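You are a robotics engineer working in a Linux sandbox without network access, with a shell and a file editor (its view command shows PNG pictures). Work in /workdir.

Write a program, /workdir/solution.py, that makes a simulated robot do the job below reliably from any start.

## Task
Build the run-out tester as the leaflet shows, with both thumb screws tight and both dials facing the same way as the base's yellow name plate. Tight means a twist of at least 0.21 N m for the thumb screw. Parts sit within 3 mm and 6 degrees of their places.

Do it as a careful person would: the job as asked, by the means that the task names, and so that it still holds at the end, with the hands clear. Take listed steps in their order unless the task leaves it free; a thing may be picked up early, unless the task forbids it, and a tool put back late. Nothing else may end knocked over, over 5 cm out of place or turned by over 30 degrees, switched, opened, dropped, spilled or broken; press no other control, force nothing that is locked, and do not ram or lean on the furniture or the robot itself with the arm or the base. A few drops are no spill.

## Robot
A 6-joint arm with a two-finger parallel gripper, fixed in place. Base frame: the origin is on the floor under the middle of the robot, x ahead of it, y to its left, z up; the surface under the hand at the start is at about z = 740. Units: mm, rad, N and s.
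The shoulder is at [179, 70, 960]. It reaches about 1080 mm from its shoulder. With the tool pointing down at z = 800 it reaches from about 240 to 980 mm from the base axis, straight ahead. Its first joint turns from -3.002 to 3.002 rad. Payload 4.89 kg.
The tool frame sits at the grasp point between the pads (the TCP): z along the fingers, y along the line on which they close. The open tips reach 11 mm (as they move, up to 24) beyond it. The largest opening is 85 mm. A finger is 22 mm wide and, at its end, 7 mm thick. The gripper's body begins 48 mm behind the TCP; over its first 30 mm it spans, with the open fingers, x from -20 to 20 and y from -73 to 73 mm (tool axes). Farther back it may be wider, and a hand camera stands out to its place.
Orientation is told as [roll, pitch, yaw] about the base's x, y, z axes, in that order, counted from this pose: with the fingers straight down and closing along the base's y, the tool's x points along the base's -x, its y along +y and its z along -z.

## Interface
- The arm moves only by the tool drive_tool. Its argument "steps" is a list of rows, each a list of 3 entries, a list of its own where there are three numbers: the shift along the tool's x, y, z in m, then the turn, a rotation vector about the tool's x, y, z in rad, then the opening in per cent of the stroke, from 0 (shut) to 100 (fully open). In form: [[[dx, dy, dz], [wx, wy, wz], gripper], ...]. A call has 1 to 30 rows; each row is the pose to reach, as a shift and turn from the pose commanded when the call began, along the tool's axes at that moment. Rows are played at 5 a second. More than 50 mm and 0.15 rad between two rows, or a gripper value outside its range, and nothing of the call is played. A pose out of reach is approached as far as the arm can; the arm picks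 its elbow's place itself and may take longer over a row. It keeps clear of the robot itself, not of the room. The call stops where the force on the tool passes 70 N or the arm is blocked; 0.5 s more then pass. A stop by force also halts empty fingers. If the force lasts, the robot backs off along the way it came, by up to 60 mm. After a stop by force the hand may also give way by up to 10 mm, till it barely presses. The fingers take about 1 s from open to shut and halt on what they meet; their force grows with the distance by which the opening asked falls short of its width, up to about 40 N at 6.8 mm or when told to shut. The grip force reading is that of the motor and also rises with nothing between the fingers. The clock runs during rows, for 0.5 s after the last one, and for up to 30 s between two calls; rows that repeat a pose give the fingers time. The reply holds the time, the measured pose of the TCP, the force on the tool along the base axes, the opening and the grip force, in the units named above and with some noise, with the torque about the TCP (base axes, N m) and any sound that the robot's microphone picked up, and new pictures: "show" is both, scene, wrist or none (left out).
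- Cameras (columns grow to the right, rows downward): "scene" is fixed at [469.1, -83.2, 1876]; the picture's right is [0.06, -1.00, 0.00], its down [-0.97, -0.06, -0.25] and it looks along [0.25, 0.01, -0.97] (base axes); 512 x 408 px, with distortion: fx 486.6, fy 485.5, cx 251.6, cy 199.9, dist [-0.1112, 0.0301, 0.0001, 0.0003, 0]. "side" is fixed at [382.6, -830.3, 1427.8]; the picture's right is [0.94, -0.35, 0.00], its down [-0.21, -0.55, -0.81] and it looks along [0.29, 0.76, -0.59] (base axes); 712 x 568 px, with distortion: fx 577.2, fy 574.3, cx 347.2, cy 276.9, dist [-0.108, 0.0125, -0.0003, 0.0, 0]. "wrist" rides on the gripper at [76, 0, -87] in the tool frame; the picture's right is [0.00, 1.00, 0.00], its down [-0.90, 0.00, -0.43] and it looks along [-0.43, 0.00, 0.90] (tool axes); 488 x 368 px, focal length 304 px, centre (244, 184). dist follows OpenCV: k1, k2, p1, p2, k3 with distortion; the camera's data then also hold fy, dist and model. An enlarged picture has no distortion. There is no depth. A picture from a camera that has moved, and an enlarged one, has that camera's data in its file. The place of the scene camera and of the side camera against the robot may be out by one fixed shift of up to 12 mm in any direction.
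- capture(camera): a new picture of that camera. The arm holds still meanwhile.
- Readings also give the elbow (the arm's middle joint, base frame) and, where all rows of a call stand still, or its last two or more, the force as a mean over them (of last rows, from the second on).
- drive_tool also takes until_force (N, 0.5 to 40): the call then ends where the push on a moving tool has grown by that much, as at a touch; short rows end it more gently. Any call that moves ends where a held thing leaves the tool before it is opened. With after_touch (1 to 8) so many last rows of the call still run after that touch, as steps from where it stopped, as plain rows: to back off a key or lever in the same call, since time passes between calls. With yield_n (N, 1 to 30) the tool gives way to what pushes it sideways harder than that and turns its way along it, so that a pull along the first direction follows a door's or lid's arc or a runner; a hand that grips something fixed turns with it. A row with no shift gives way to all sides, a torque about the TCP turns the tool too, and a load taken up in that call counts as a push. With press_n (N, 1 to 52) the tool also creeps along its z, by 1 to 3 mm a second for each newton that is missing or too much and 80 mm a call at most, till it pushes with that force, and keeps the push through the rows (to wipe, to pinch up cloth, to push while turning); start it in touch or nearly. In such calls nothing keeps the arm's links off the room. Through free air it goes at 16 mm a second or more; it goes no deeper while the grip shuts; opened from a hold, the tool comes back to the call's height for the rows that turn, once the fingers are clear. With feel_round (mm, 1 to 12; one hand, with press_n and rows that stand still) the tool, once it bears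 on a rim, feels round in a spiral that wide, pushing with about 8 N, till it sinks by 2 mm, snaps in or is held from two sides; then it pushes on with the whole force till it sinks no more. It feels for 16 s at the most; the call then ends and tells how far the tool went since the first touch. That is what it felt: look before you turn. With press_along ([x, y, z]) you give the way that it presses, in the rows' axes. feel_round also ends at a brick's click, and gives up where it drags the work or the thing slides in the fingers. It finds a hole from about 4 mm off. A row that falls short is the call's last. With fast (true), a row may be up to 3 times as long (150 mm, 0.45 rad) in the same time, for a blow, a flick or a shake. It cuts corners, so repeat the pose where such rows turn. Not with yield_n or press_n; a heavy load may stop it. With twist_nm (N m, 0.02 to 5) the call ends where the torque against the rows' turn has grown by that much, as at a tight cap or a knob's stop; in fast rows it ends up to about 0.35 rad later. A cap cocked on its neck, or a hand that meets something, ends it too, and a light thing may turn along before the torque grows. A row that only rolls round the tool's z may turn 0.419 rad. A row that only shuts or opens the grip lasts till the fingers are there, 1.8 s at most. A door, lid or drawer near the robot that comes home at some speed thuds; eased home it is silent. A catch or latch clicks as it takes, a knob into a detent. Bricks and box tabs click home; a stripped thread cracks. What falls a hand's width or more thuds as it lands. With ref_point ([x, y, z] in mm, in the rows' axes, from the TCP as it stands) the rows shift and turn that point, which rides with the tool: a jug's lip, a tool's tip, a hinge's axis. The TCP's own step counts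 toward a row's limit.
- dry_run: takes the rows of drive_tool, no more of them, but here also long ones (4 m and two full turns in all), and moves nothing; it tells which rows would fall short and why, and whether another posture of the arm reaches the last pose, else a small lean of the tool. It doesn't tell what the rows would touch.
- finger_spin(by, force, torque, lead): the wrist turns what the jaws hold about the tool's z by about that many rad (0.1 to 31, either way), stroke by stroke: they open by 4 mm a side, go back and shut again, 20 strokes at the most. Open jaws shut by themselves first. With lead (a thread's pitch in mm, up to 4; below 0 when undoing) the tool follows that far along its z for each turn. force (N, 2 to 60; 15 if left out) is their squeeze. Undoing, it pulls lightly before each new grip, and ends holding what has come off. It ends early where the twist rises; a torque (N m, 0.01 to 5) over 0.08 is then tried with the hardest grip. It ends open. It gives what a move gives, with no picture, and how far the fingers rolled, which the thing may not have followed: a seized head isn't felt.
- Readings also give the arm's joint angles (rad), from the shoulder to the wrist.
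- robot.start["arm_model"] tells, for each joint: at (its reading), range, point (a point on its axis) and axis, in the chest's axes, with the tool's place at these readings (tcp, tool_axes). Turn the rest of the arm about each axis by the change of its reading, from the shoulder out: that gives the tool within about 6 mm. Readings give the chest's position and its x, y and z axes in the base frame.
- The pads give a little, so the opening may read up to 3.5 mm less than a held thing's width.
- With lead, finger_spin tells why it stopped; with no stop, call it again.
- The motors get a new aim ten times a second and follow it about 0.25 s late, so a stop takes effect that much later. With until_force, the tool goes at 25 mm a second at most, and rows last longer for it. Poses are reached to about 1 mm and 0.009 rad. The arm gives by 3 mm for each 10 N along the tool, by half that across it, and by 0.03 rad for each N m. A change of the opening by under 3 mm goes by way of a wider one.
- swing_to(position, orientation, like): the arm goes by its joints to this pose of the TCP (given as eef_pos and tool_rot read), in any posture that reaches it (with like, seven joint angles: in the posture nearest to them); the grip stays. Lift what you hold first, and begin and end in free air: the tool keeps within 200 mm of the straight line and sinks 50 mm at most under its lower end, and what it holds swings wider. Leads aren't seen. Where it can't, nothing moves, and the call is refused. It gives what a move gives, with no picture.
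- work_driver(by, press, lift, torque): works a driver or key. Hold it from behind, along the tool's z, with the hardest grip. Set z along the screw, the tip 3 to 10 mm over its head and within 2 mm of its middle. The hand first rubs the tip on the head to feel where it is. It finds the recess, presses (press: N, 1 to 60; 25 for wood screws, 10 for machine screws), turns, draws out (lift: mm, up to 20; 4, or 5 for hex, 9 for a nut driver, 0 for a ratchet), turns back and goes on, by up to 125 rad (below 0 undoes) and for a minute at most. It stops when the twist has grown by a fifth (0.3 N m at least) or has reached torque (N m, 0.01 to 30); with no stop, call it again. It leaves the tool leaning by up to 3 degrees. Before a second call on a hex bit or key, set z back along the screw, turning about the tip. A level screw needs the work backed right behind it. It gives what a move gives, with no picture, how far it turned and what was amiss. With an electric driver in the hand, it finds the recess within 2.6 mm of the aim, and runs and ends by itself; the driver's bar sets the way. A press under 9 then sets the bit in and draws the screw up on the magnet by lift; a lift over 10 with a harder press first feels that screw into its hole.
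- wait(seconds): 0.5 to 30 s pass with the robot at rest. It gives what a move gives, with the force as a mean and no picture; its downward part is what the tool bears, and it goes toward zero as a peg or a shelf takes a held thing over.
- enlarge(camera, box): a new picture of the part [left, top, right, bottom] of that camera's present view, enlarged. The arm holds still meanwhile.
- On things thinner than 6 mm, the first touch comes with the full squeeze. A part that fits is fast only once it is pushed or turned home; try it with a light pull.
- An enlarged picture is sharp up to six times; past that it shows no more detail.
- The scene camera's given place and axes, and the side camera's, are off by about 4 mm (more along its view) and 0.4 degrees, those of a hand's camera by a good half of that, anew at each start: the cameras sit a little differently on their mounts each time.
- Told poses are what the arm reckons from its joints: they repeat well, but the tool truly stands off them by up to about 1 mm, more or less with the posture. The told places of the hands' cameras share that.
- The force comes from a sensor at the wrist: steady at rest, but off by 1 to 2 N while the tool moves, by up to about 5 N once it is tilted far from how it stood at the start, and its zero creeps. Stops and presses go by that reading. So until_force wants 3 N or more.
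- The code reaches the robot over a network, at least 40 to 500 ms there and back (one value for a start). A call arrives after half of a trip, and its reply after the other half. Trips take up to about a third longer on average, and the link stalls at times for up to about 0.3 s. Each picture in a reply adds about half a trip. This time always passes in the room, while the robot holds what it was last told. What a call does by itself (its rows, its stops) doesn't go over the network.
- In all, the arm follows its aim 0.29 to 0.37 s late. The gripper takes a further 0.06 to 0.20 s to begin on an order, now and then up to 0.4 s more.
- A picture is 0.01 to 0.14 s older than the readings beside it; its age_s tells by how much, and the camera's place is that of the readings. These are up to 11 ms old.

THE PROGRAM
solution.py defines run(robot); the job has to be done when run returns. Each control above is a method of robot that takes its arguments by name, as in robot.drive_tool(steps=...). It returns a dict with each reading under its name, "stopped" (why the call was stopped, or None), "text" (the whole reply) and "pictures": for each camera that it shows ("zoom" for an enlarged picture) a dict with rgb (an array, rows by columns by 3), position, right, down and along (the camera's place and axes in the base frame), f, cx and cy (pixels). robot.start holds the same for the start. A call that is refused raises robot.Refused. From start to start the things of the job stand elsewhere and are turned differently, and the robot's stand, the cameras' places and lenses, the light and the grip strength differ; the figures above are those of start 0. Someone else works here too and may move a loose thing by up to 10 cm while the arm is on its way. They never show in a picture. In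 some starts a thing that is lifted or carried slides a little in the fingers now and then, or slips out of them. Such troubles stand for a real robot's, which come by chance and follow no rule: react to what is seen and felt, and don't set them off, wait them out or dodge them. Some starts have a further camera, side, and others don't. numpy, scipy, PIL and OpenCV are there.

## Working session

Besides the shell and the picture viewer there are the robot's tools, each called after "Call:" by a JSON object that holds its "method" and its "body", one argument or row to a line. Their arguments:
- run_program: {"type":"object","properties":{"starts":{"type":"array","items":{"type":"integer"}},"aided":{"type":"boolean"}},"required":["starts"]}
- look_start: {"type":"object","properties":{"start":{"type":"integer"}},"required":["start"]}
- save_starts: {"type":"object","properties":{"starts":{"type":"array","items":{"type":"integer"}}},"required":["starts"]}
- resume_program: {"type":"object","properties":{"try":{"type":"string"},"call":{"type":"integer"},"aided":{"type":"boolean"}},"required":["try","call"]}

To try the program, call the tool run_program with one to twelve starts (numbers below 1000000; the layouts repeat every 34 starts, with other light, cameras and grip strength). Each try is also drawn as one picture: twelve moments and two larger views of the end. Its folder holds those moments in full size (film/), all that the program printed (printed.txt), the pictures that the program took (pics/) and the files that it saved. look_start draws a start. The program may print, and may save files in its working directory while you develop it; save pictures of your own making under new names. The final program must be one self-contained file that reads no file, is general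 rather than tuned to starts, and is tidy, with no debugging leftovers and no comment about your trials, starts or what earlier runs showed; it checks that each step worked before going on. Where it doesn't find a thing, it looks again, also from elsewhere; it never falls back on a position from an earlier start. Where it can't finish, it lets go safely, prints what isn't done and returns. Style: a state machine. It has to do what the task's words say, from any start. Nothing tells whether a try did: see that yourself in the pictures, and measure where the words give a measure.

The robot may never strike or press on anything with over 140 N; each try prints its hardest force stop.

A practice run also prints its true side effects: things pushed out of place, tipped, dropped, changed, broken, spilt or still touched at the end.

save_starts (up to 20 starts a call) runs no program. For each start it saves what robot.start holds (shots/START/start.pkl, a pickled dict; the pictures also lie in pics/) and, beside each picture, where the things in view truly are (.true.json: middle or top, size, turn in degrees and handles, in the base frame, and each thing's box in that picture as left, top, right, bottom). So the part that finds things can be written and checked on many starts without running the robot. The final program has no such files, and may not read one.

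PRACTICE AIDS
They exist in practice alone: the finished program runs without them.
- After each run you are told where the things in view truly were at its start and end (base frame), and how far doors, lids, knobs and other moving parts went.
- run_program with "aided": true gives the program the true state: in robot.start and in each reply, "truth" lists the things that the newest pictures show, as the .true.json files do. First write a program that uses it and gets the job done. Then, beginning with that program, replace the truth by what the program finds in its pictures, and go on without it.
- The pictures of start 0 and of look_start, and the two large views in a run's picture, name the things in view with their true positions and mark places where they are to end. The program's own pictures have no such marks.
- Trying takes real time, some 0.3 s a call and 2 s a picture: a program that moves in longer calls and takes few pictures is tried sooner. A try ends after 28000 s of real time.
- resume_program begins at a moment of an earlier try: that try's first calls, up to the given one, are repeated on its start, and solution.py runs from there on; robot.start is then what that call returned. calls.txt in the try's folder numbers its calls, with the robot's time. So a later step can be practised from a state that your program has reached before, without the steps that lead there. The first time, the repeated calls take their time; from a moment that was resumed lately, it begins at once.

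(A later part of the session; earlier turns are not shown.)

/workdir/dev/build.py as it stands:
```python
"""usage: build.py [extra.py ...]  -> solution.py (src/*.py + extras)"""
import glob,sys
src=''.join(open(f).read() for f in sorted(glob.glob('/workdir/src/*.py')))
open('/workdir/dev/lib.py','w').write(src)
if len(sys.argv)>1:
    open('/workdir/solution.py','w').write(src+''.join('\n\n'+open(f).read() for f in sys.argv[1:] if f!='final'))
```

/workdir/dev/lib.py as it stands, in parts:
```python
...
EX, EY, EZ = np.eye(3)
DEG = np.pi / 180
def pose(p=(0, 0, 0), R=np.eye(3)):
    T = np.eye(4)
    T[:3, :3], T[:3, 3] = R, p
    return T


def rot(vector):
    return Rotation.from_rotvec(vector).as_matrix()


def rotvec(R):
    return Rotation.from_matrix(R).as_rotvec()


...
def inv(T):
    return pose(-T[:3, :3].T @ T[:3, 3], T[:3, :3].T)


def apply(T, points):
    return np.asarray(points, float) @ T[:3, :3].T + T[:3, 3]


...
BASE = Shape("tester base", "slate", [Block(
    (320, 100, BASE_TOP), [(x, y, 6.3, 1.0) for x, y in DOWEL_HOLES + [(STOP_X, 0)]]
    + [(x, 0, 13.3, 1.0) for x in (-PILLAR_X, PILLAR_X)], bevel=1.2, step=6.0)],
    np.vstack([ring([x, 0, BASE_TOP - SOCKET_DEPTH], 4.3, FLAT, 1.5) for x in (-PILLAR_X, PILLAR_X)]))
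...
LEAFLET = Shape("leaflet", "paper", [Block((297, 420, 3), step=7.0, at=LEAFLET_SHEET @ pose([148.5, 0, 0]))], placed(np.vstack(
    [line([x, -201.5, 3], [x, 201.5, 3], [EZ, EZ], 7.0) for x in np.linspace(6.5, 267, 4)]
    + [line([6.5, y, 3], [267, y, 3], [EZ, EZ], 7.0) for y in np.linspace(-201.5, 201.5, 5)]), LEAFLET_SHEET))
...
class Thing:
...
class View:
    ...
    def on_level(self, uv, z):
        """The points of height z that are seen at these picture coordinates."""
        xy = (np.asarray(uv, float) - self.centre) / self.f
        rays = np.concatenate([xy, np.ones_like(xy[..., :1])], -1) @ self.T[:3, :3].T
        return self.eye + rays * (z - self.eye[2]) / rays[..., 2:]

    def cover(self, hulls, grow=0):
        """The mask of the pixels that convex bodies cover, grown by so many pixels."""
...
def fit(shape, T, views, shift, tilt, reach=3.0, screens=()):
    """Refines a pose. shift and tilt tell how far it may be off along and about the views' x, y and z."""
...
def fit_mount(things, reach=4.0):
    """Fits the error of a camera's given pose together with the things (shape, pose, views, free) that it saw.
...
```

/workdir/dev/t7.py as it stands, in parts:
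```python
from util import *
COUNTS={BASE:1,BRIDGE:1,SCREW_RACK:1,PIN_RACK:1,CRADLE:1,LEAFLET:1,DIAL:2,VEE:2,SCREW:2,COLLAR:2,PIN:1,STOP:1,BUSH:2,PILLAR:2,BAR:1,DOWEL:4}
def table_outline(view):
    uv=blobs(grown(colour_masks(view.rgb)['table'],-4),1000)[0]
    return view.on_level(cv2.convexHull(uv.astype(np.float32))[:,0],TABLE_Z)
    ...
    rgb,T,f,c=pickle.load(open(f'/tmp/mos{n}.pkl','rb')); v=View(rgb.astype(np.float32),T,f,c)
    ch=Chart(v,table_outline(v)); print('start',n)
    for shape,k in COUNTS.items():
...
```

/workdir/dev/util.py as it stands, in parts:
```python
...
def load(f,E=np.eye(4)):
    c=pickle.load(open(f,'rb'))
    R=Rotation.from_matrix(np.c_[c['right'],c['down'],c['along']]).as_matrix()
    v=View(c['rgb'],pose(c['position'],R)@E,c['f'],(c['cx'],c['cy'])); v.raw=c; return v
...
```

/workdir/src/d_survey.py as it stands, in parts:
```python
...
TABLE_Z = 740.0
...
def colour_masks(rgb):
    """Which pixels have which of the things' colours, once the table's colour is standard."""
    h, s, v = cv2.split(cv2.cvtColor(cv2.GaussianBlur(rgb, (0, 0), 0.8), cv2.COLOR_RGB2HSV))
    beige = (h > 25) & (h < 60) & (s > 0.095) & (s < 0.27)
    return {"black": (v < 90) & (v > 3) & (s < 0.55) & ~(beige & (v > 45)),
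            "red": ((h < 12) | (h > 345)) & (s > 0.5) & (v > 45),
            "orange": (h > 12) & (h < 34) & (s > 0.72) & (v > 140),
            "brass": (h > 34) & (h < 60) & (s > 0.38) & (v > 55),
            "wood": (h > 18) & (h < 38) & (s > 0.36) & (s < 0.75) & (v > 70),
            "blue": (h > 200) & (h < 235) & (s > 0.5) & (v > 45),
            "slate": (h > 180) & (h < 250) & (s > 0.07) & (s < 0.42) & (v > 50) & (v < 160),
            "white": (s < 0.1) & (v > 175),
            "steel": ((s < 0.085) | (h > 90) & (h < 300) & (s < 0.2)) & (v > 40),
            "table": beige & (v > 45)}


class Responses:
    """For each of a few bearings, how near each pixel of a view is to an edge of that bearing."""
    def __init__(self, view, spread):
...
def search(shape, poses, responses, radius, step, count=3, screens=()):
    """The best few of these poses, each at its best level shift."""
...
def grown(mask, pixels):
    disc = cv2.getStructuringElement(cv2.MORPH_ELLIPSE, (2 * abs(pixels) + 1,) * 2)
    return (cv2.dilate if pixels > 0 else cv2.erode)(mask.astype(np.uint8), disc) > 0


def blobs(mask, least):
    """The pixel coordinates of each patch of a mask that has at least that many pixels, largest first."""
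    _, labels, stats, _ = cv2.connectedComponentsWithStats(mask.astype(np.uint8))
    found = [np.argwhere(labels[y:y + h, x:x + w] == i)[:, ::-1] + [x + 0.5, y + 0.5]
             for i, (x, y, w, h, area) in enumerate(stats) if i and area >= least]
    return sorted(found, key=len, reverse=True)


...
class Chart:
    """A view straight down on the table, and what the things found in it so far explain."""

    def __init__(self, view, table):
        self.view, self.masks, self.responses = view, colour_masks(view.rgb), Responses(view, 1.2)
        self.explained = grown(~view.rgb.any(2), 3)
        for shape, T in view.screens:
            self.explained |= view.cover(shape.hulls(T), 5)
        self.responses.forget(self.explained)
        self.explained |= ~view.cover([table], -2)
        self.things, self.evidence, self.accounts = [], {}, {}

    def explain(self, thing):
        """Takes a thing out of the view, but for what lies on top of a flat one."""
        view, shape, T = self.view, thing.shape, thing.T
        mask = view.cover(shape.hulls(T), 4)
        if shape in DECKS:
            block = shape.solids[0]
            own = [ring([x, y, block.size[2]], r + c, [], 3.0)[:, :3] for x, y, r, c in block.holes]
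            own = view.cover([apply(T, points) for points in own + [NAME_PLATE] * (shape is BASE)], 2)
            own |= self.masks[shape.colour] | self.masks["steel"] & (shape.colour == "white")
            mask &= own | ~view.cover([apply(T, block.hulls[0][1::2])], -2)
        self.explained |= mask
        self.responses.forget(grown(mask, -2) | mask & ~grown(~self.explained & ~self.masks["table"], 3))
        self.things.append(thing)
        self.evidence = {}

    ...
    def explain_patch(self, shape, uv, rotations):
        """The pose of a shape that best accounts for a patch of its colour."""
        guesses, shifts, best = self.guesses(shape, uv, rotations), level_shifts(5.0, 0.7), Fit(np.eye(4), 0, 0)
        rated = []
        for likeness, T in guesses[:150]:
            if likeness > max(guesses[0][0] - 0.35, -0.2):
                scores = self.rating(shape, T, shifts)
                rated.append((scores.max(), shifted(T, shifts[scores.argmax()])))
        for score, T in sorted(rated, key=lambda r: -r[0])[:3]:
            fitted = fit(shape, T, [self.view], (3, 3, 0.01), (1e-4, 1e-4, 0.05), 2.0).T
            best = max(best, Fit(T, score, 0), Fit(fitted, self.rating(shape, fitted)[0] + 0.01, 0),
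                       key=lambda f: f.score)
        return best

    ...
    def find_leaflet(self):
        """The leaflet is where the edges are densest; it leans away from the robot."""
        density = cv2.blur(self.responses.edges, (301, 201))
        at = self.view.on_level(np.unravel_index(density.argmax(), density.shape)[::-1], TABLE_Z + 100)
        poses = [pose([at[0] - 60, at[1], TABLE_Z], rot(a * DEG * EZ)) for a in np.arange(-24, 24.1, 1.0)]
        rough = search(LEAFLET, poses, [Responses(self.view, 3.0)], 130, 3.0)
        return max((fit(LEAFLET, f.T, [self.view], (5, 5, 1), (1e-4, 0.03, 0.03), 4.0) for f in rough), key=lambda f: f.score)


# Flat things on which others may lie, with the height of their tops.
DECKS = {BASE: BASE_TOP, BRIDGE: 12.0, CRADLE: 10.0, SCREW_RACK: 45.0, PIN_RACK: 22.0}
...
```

View /tmp/a.png

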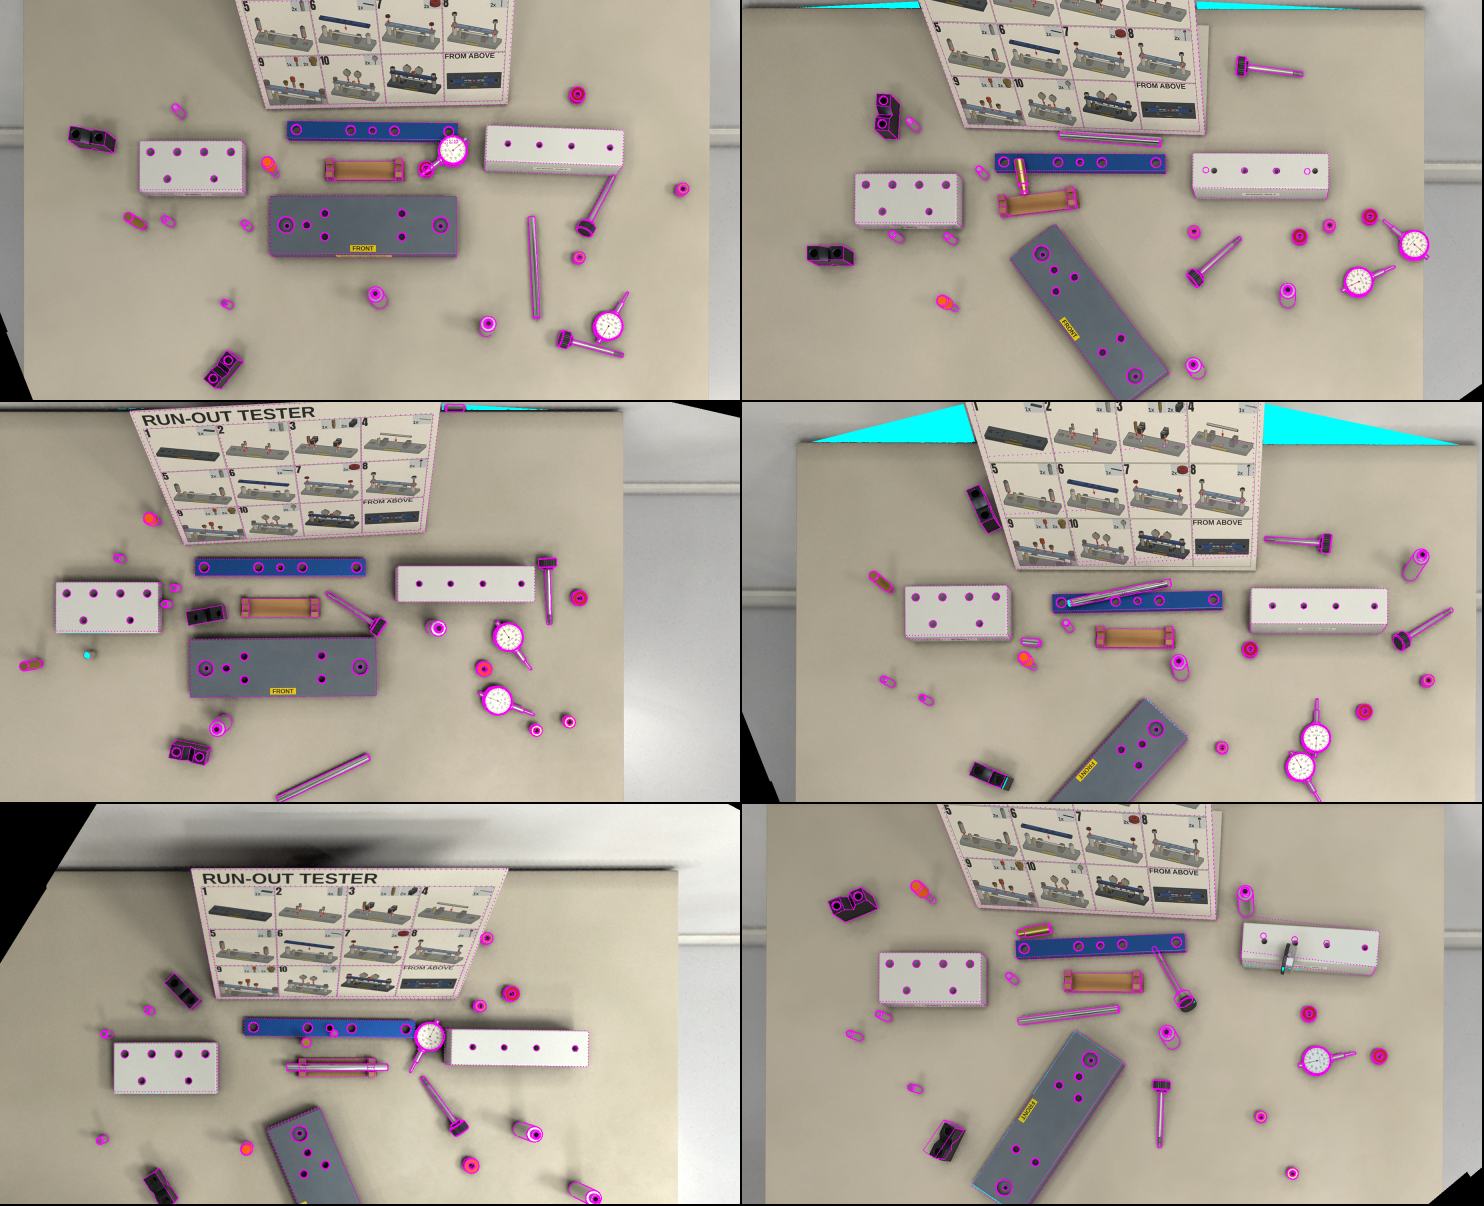

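```bash
cd /workdir; python3 - <<'E'
s=open('src/d_survey.py').read()
s=s.replace("~(beige & (v > 45)),","~(beige & (v > 72)),").replace('"table": beige & (v > 45)}','"table": beige & (v > 72)}')
s=s.replace("sorted(rated, key=lambda r: -r[0])[:3]:","sorted(rated, key=lambda r: -r[0])[:8 if shape.radius > 80 else 3]:")
s=s.replace('''    def __init__(self, view, table):''','''    def __init__(self, view):''')
s=s.replace('''        self.explained |= ~view.cover([table], -2)
''','')
s=s.replace('''    def explain(self, thing):''','''    def table_outline(self):
        uv = np.vstack(blobs(grown(self.masks["table"] & ~self.explained, -4), 20000))
        return self.view.on_level(cv2.convexHull(uv.astype(np.float32))[:, 0], TABLE_Z)

    def keep_to(self, table):
        self.explained |= ~self.view.cover([table])

    def explain(self, thing):''')
i=s.index('        density = '); j=s.index('# Flat things')
s=s[:i]+'''        near_paper = cv2.blur(self.masks["table"].astype(np.float32), (101, 101))
        density = cv2.blur(self.responses.edges * near_paper, (401, 201))
        at = self.view.on_level(np.unravel_index(density.argmax(), density.shape)[::-1], TABLE_Z + 100)
        poses = [pose([at[0] - 60, at[1], TABLE_Z], rot(a * DEG * EZ) @ rot(lean * DEG * EY))
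                 for a, lean in product(np.arange(-20, 20.1, 1.0), (-4, 0, 4))]
        rough = search(LEAFLET, poses, [Responses(self.view, 3.5)], 140, 3.5, 6)
        return max((fit(LEAFLET, f.T, [self.view], (5, 5, 1), (1e-4, 0.05, 0.03), 5.0) for f in rough), key=lambda f: f.score)


'''+s[j:]
open('src/d_survey.py','w').write(s)
s=open('dev/t7.py').read()
s=s.replace("ch=Chart(v,table_outline(v)); print('start',n)","ch=Chart(v); f=ch.find_leaflet(); ch.explain(Thing(LEAFLET,f.T)); ch.keep_to(ch.table_outline()); print('start',n,f.score,rotvec(f.T[:3,:3])/DEG,f.T[:3,3])").replace("LEAFLET:1,","")
open('dev/t7.py','w').write(s)
E
python3 dev/build.py; rm /tmp/a.png; time python3 dev/t7.py 2 3 6 18; python3 - <<'E'
import pickle
s=pickle.load(open('/workdir/shots/0/start.pkl','rb'))
print(s.keys()); print(s['arm_model']); print(s['text'])
E
```

```text
start 2 0.6729957062358263 [ 0.12  0.77 -1.71] [933.08 -50.1  737.14]
 er base 0.74 |0.00  bridge 0.73 |0.00  ew rack 0.51 |0.25  in rack 0.71 |0.00  cradle 0.62 |0.00  dial 0.68 0.66 |0.00  e block 0.77 0.76 |0.23  b screw 0.58 0.57 |0.00  collar 0.73 0.72 |0.00  nge pin 0.65 |0.00  nd stop 0.50 |0.34  bush 0.68 0.68 |0.00  pillar 0.69 0.68 |0.21  est bar 0.67 |0.00  dowel 0.58 0.55 0.55 0.42 |0.00 
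start 3 0.6830848228633762 [0.02 0.92 3.06] [923.51  16.54 742.91]
 er base 0.72 |0.00  bridge 0.78 |0.00  ew rack 0.76 |0.27  in rack 0.76 |0.00  cradle 0.75 |0.00  dial 0.68 0.66 |0.00  e block 0.74 0.70 |0.54  b screw 0.62 0.59 |0.36  collar 0.73 0.73 |0.00  nge pin 0.65 |0.00  nd stop 0.75 |0.36  bush 0.72 0.68 |0.00  pillar 0.75 0.58 |0.16  est bar 0.74 |0.00  dowel 0.53 0.52 0.48 0.40 |0.00 
start 6 0.6521744034930083 [ 0.01  0.15 -0.28] [ 868.85 -138.59  737.64]
 er base 0.67 |0.00  bridge 0.66 |0.00  ew rack 0.64 |0.27  in rack 0.69 |0.00  cradle 0.61 |0.00  dial 0.68 0.66 |0.00  e block 0.76 0.71 |0.28  b screw 0.58 0.58 |0.11  collar 0.72 0.71 |0.00  nge pin 0.64 |0.00  nd stop 0.75 |0.54  bush 0.72 0.69 |0.00  pillar 0.62 0.62 |0.32  est bar 0.54 |0.16  dowel 0.52 0.52 0.39 0.32 |0.23 
start 18 0.70294793739492 [ 0.14  1.68 -2.88] [971.02 -69.51 736.65]
 er base 0.63 |0.00  bridge 0.65 |0.00  ew rack 0.42 |0.24  in rack 0.68 |0.00  cradle 0.66 |0.00  dial 0.69 0.00 |0.00  e block 0.67 0.66 |0.21  b screw 0.55 0.43 |0.00  collar 0.72 0.69 |0.00  nge pin 0.64 |0.00  nd stop 0.60 |0.56  bush 0.78 0.71 |0.00  pillar 0.63 0.60 |0.13  est bar 0.59 |0.00  dowel 0.44 0.42 0.42 0.38 |0.00 
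dict_keys(['stopped', 'text', 'time_s', 'eef_pos', 'tool_rot', 'contact_force', 'ft_torque', 'width', 'gripper_force', 'joint angles', 'elbow', 'chest position', 'chest axes', 'pictures', 'arm_model'])
{'at': [-1.03742, -0.21537, 0.0, 1.99735, 1.78181, 1.57062, -1.03795], 'range': [[-2.96706, 2.96706], [-1.65806, 1.95477], [0.0, 0.0], [0.03491, 2.86234], [-1.15192, 4.76475], [-2.96706, 2.96706], [-3.05433, 3.05433]], 'point': [[60.0, 0.0, 0.0], [178.8, 70.2, 0.0], [178.8, 70.2, 0.0], [19.9, 81.7, 415.2], [214.8, -248.3, 333.0], [324.1, -183.7, 333.0], [375.0, -269.8, 233.0]], 'axis': [[0.0, 0.0, 1.0], [0.8611, 0.5085, 0.0], [0.0, 0.0, 0.0], [0.8611, 0.5085, 0.0], [-0.8611, -0.5085, 0.0], [-0.5085, 0.8611, 0.0001], [0.0001, 0.0002, -1.0]], 'slides': [False, False, False, False, False, False, False], 'tcp': [375.0, -269.8, 91.0], 'tool_axes': [[-1.0, -0.0006, -0.0001], [-0.0006, 1.0, 0.0002], [0.0001, 0.0002, -1.0]]}
time_s: 0.0
eef_pos: [374.9, -269.9, 1051.0]
tool_rot: [0.0, 0.0, 0.0]
contact_force: [0.0, 0.0, 0.0]
ft_torque: [0.0, 0.0, 0.0]
width: 85.0
gripper_force: 0.1
joint angles: [-1.037, -0.215, 0.0, 1.997, 1.782, 1.571, -1.038]
elbow: [20.2, 81.9, 1374.8]
chest position: [-0.0, -0.0, 959.9]
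chest axes: [[1.0, 0.0, 0.0], [0.0, 1.0, 0.0], [0.0, 0.0, 1.0]]
real	1m23.547s
user	1m23.412s
sys	0m1.216s
```

```bash
cd /workdir; cat > /tmp/g.py <<'E'
import sys; sys.path.insert(0,'/workdir/dev')
from util import *
for n in range(0,20,3):
    s=pickle.load(open(f'/workdir/shots/{n}/start.pkl','rb')); print(n,s['chest position'],s['arm_model']['point'][0],s['eef_pos'],s['joint angles'])
for st in (2,4):
  fs=sorted(glob.glob(f'runs/007_start{st}/cal*.pkl'))
  A=[];B=[]
  for f in fs:
    v=load(f); l=v.raw['last']; T=pose(l['eef_pos'],Rotation.from_euler('xyz',l['tool_rot']).as_matrix()@np.diag([-1.,1,-1]))
    M=inv(T)@v.T
    d=v.eye-apply(T,[76,0,-87]); print(np.array(l['eef_pos']),np.array(l['tool_rot']),'tool',M[:3,3],rotvec(M[:3,:3])*1000,'world',d)
    A.append(v); B.append(T)
  tr=[t for t in v.raw['truth'] if 'base' in t['name']][0]
  T0=pose([*tr['centre'][:2],740],rot(tr['yaw']*DEG*EZ))
  E,fi=fit_mount([(BASE,T0,A,True)]); print('cam',E[:3,3],fi[0].score,fi[0].T[:3,3],T0[:3,3])
  M=pose([76,0,-87],Rotation.from_matrix(np.c_[[0,1,0],[-.9021,0,-.4315],[-.4315,0,.9021]]).as_matrix())
  for v,T in zip(A,B): v.T=T@M
  E,fi=fit_mount([(BASE,T0,A,True)]); print('eef',E[:3,3],fi[0].score,fi[0].T[:3,3])
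E
python3 /tmp/g.py
```

```text
0 [-0.0, -0.0, 959.9] [60.0, 0.0, 0.0] [374.9, -269.9, 1051.0] [-1.037, -0.215, 0.0, 1.997, 1.782, 1.571, -1.038]
3 [0.0, 0.0, 959.8] [60.0, 0.0, 0.0] [544.6, -173.2, 985.1] [-0.607, 0.087, 0.0, 1.894, 1.981, 1.571, -0.606]
6 [-0.0, 0.1, 960.1] [60.0, 0.0, 0.0] [439.0, -280.2, 1090.6] [-0.925, -0.086, 0.0, 1.787, 1.7, 1.571, -0.923]
9 [-0.1, -0.0, 959.9] [60.0, 0.0, 0.0] [551.9, 137.8, 993.7] [0.009, 0.072, 0.0, 1.887, 1.958, 1.571, 0.01]
12 [0.2, -0.0, 959.9] [60.0, 0.0, 0.0] [266.0, -347.9, 989.7] [-1.375, -0.197, 0.0, 2.147, 1.951, 1.569, -1.374]
15 [0.1, 0.1, 960.2] [60.0, 0.0, 0.0] [560.4, -8.4, 1036.9] [-0.288, 0.012, 0.0, 1.833, 1.843, 1.571, -0.288]
18 [0.1, 0.2, 960.1] [60.0, 0.0, 0.0] [556.9, 63.0, 1072.5] [-0.145, -0.007, 0.0, 1.759, 1.752, 1.573, -0.145]
[600.2 -54.6 870.1] [0. 0. 0.] tool [ 76.1  -1.3 -87. ] [-350.79 -348.91 1541.51] world [-0.1 -1.3  0. ]
[600.2 -54.6 870.1] [ 0.  -0.   1.5] tool [ 76.83   0.25 -87.05] [-348.04 -349.65 1541.01] world [-0.31 -0.81  0.05]
[600.1 -54.6 870.3] [-0.  -0.  -1.5] tool [ 74.64  -0.41 -87.15] [-349.65 -347.1  1542.17] world [-0.31 -1.39  0.15]
[ 600.   -54.7 1000.2] [-0.  -0.  -1.5] tool [ 74.54  -0.42 -87.05] [-350.08 -346.74 1542.53] world [-0.31 -1.49  0.05]
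[ 599.5  -55.3 1000.5] [ 0. -0. -0.] tool [ 76.05  -0.95 -86.9 ] [-350.1  -348.11 1541.79] world [-0.05 -0.95 -0.1 ]
[ 599.6  -55.3 1000.5] [ 0.   -0.01  1.5 ] tool [ 76.69   0.37 -86.78] [-347.68 -350.64 1542.52] world [-0.41 -0.66 -0.22]
[505.3 -54.9 845.7] [ 0.   -0.69  0.  ] tool [ 76.06  -0.67 -87.13] [-350.28 -350.89 1542.37] world [-0.13 -0.67  0.06]
[630.9 -55.  886.2] [0.   0.44 0.01] tool [ 76.14  -0.88 -86.52] [-349.45 -349.8  1541.92] world [-0.33 -0.88 -0.38]
[ 571.1 -129.   860.5] [-0.   -0.51  1.2 ] tool [ 76.53   0.01 -87.53] [-348.55 -349.66 1541.22] world [-0.27 -0.67  0.2 ]
[571.1  18.9 860.6] [ 0.   -0.52 -1.2 ] tool [ 75.22  -0.48 -86.58] [-349.8  -347.06 1543.72] world [-0.13 -0.99  0.02]
cam [ 2.3  -1.66 -1.18] 0.5423025088321757 [599.97 -55.05 739.8 ] [600. -55. 740.]
eef [ 2.54 -1.64 -0.88] 0.54077286099441 [599.92 -54.11 739.49]
[635.9 -98.4 869.6] [0. 0. 0.] tool [ 76.1   0.8 -86.9] [-348.03 -348.59 1541.81] world [-0.1  0.8 -0.1]
[635.9 -98.3 869.6] [0.  0.  1.5] tool [ 74.92   0.6  -86.9 ] [-349.24 -348.86 1542.76] world [-0.52  1.12 -0.1 ]
[636.1 -98.9 869.8] [-0.  -0.  -1.5] tool [ 76.33  -0.29 -86.75] [-348.63 -349.03 1543.32] world [-0.31  0.31 -0.25]
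[ 636.2  -98.9 1000.1] [-0.  -0.  -1.5] tool [ 76.53  -0.27 -86.95] [-348.91 -348.9  1543.27] world [-0.31  0.51 -0.05]
[ 636.1  -98.7 1000.2] [ 0. -0.  0.] tool [ 76.03   0.8  -86.85] [-347.97 -348.12 1541.99] world [-0.03  0.8  -0.15]
[636.3 -98.6 999.7] [ 0.  -0.   1.5] tool [ 75.05   0.43 -86.75] [-348.48 -349.02 1542.16] world [-0.36  0.98 -0.25]
[541.4 -98.2 845.4] [ 0.   -0.69  0.  ] tool [ 76.02   0.73 -87.07] [-349.67 -349.98 1542.92] world [-0.06  0.73  0.04]
[667.1 -98.7 884.9] [0.   0.45 0.  ] tool [ 75.94   0.74 -86.76] [-347.91 -348.98 1542.76] world [-0.05  0.74 -0.24]
[ 606.6 -172.3  860.3] [-0.   -0.52  1.2 ] tool [ 75.51   0.56 -86.76] [-348.06 -348.79 1543.18] world [-0.32  0.71  0.04]
[607.  -24.4 860.6] [ 0.   -0.51 -1.2 ] tool [ 76.53   0.04 -87.18] [-348.04 -349.68 1542.21] world [-0.17  0.53 -0.1 ]
cam [ 1.91 -1.01  1.21] 0.5164544989615629 [635.8  -98.32 739.29] [636. -99. 740.]
eef [ 2.09 -0.76  1.33] 0.5163816727372328 [636.23 -99.06 739.16]
```

```bash
cd /workdir; cat > /tmp/g.py <<'E'
import sys; sys.path.insert(0,'/workdir/dev')
from util import *
for f in sorted(glob.glob('runs/006_start2/*.pkl'))[::4]:
    v=load(f); l=v.raw['last']; T=pose(l['eef_pos'],Rotation.from_euler('xyz',l['tool_rot']).as_matrix()@np.diag([-1.,1,-1]))
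    M=inv(T)@v.T; print(f[-10:],v.rgb.shape,round(v.f),v.centre,M[:3,3],np.round(M[:3,2],4).tolist())
for n in (0,5,11,17):
    s=pickle.load(open(f'/workdir/shots/{n}/start.pkl','rb')); p=s['pictures']['wrist']; print({k:v for k,v in p.items() if k!='rgb'})
E
python3 /tmp/g.py; sed -n 1,60p runs/007_start2/calls.txt | cut -c1-150 | head -12; ls runs/007_start2 | head -50 | tr '\n' ' '
```

```text
base_e.pkl (368, 488, 3) 1216 [244. 184.] [ 75.38  -1.37 -86.92] [-0.4304, 0.0014, 0.9026]
2/br_t.pkl (368, 488, 3) 365 [244. 184.] [ 76.18  -1.   -86.62] [-0.4328, 0.0003, 0.9015]
/col_s.pkl (368, 488, 3) 1521 [244. 184.] [ 76.38  -1.19 -87.21] [-0.4318, 0.0023, 0.9019]
2/dw_s.pkl (368, 488, 3) 1521 [244. 184.] [ 76.41  -0.81 -87.45] [-0.4315, 0.0013, 0.9021]
t2/gr2.pkl (571, 712, 3) 2027 [ 29.4 513.5] [ 309.24 -659.85 -572.3 ] [-0.187, 0.7335, 0.6534]
t2/gw1.pkl (368, 488, 3) 304 [244. 184.] [ 75.69  -0.85 -87.2 ] [-0.4311, 0.0007, 0.9023]
2/or_s.pkl (368, 488, 3) 913 [244. 184.] [ 76.25  -1.09 -87.39] [-0.4321, 0.0018, 0.9018]
/scr_s.pkl (368, 488, 3) 669 [244. 184.] [ 76.69  -0.62 -87.7 ] [-0.4307, 0.0009, 0.9025]
{'position': array([ 300.2, -269.1, 1137.8]), 'right': array([0., 1., 0.]), 'down': array([ 0.9 , -0.  ,  0.43]), 'along': array([ 0.43,  0.  , -0.9 ]), 'f': 304.1, 'cx': 244.0, 'cy': 184.0, 'age_s': 0.035}
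{'position': array([ 369.7,  -32.8, 1108.3]), 'right': array([ 0.,  1., -0.]), 'down': array([ 0.9 , -0.  ,  0.43]), 'along': array([ 0.43, -0.  , -0.9 ]), 'f': 304.1, 'cx': 244.0, 'cy': 184.0, 'age_s': 0.04}
{'position': array([ 328. , -269.6, 1110.4]), 'right': array([ 0.,  1., -0.]), 'down': array([ 0.9 , -0.  ,  0.43]), 'along': array([ 0.43, -0.  , -0.9 ]), 'f': 304.1, 'cx': 244.0, 'cy': 184.0, 'age_s': 0.038}
{'position': array([ 549.5,  -20.2, 1137.8]), 'right': array([-0.,  1., -0.]), 'down': array([0.9 , 0.  , 0.43]), 'along': array([ 0.43,  0.  , -0.9 ]), 'f': 304.1, 'cx': 244.0, 'cy': 184.0, 'age_s': 0.055}
1 3.0 s drive_tool
2 4.2 s wait
3 5.3 s wait
4 6.5 s wait
5 7.6 s wait
6 8.8 s wait
7 10.6 s drive_tool
8 11.8 s wait
9 13.0 s wait
10 14.0 s drive_tool
11 15.1 s wait
12 16.3 s wait
E.npy cal0.pkl cal0.png cal1.pkl cal1.png cal2.pkl cal2.png cal3.pkl cal3.png cal4.pkl cal4.png cal5.pkl cal5.png cal6.pkl cal6.png cal7.pkl cal7.png cal8.pkl cal8.png cal9.pkl cal9.png calls.txt cap.pkl cap.png film film.png log.txt pad100.pkl pad100.png pad15.pkl pad15.png pad30.pkl pad30.png pad45.pkl pad45.png pad5.pkl pad5.png pad70.pkl pad70.png pics printed.txt shown.pkl solution.py whole.pkl whole.png 
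```

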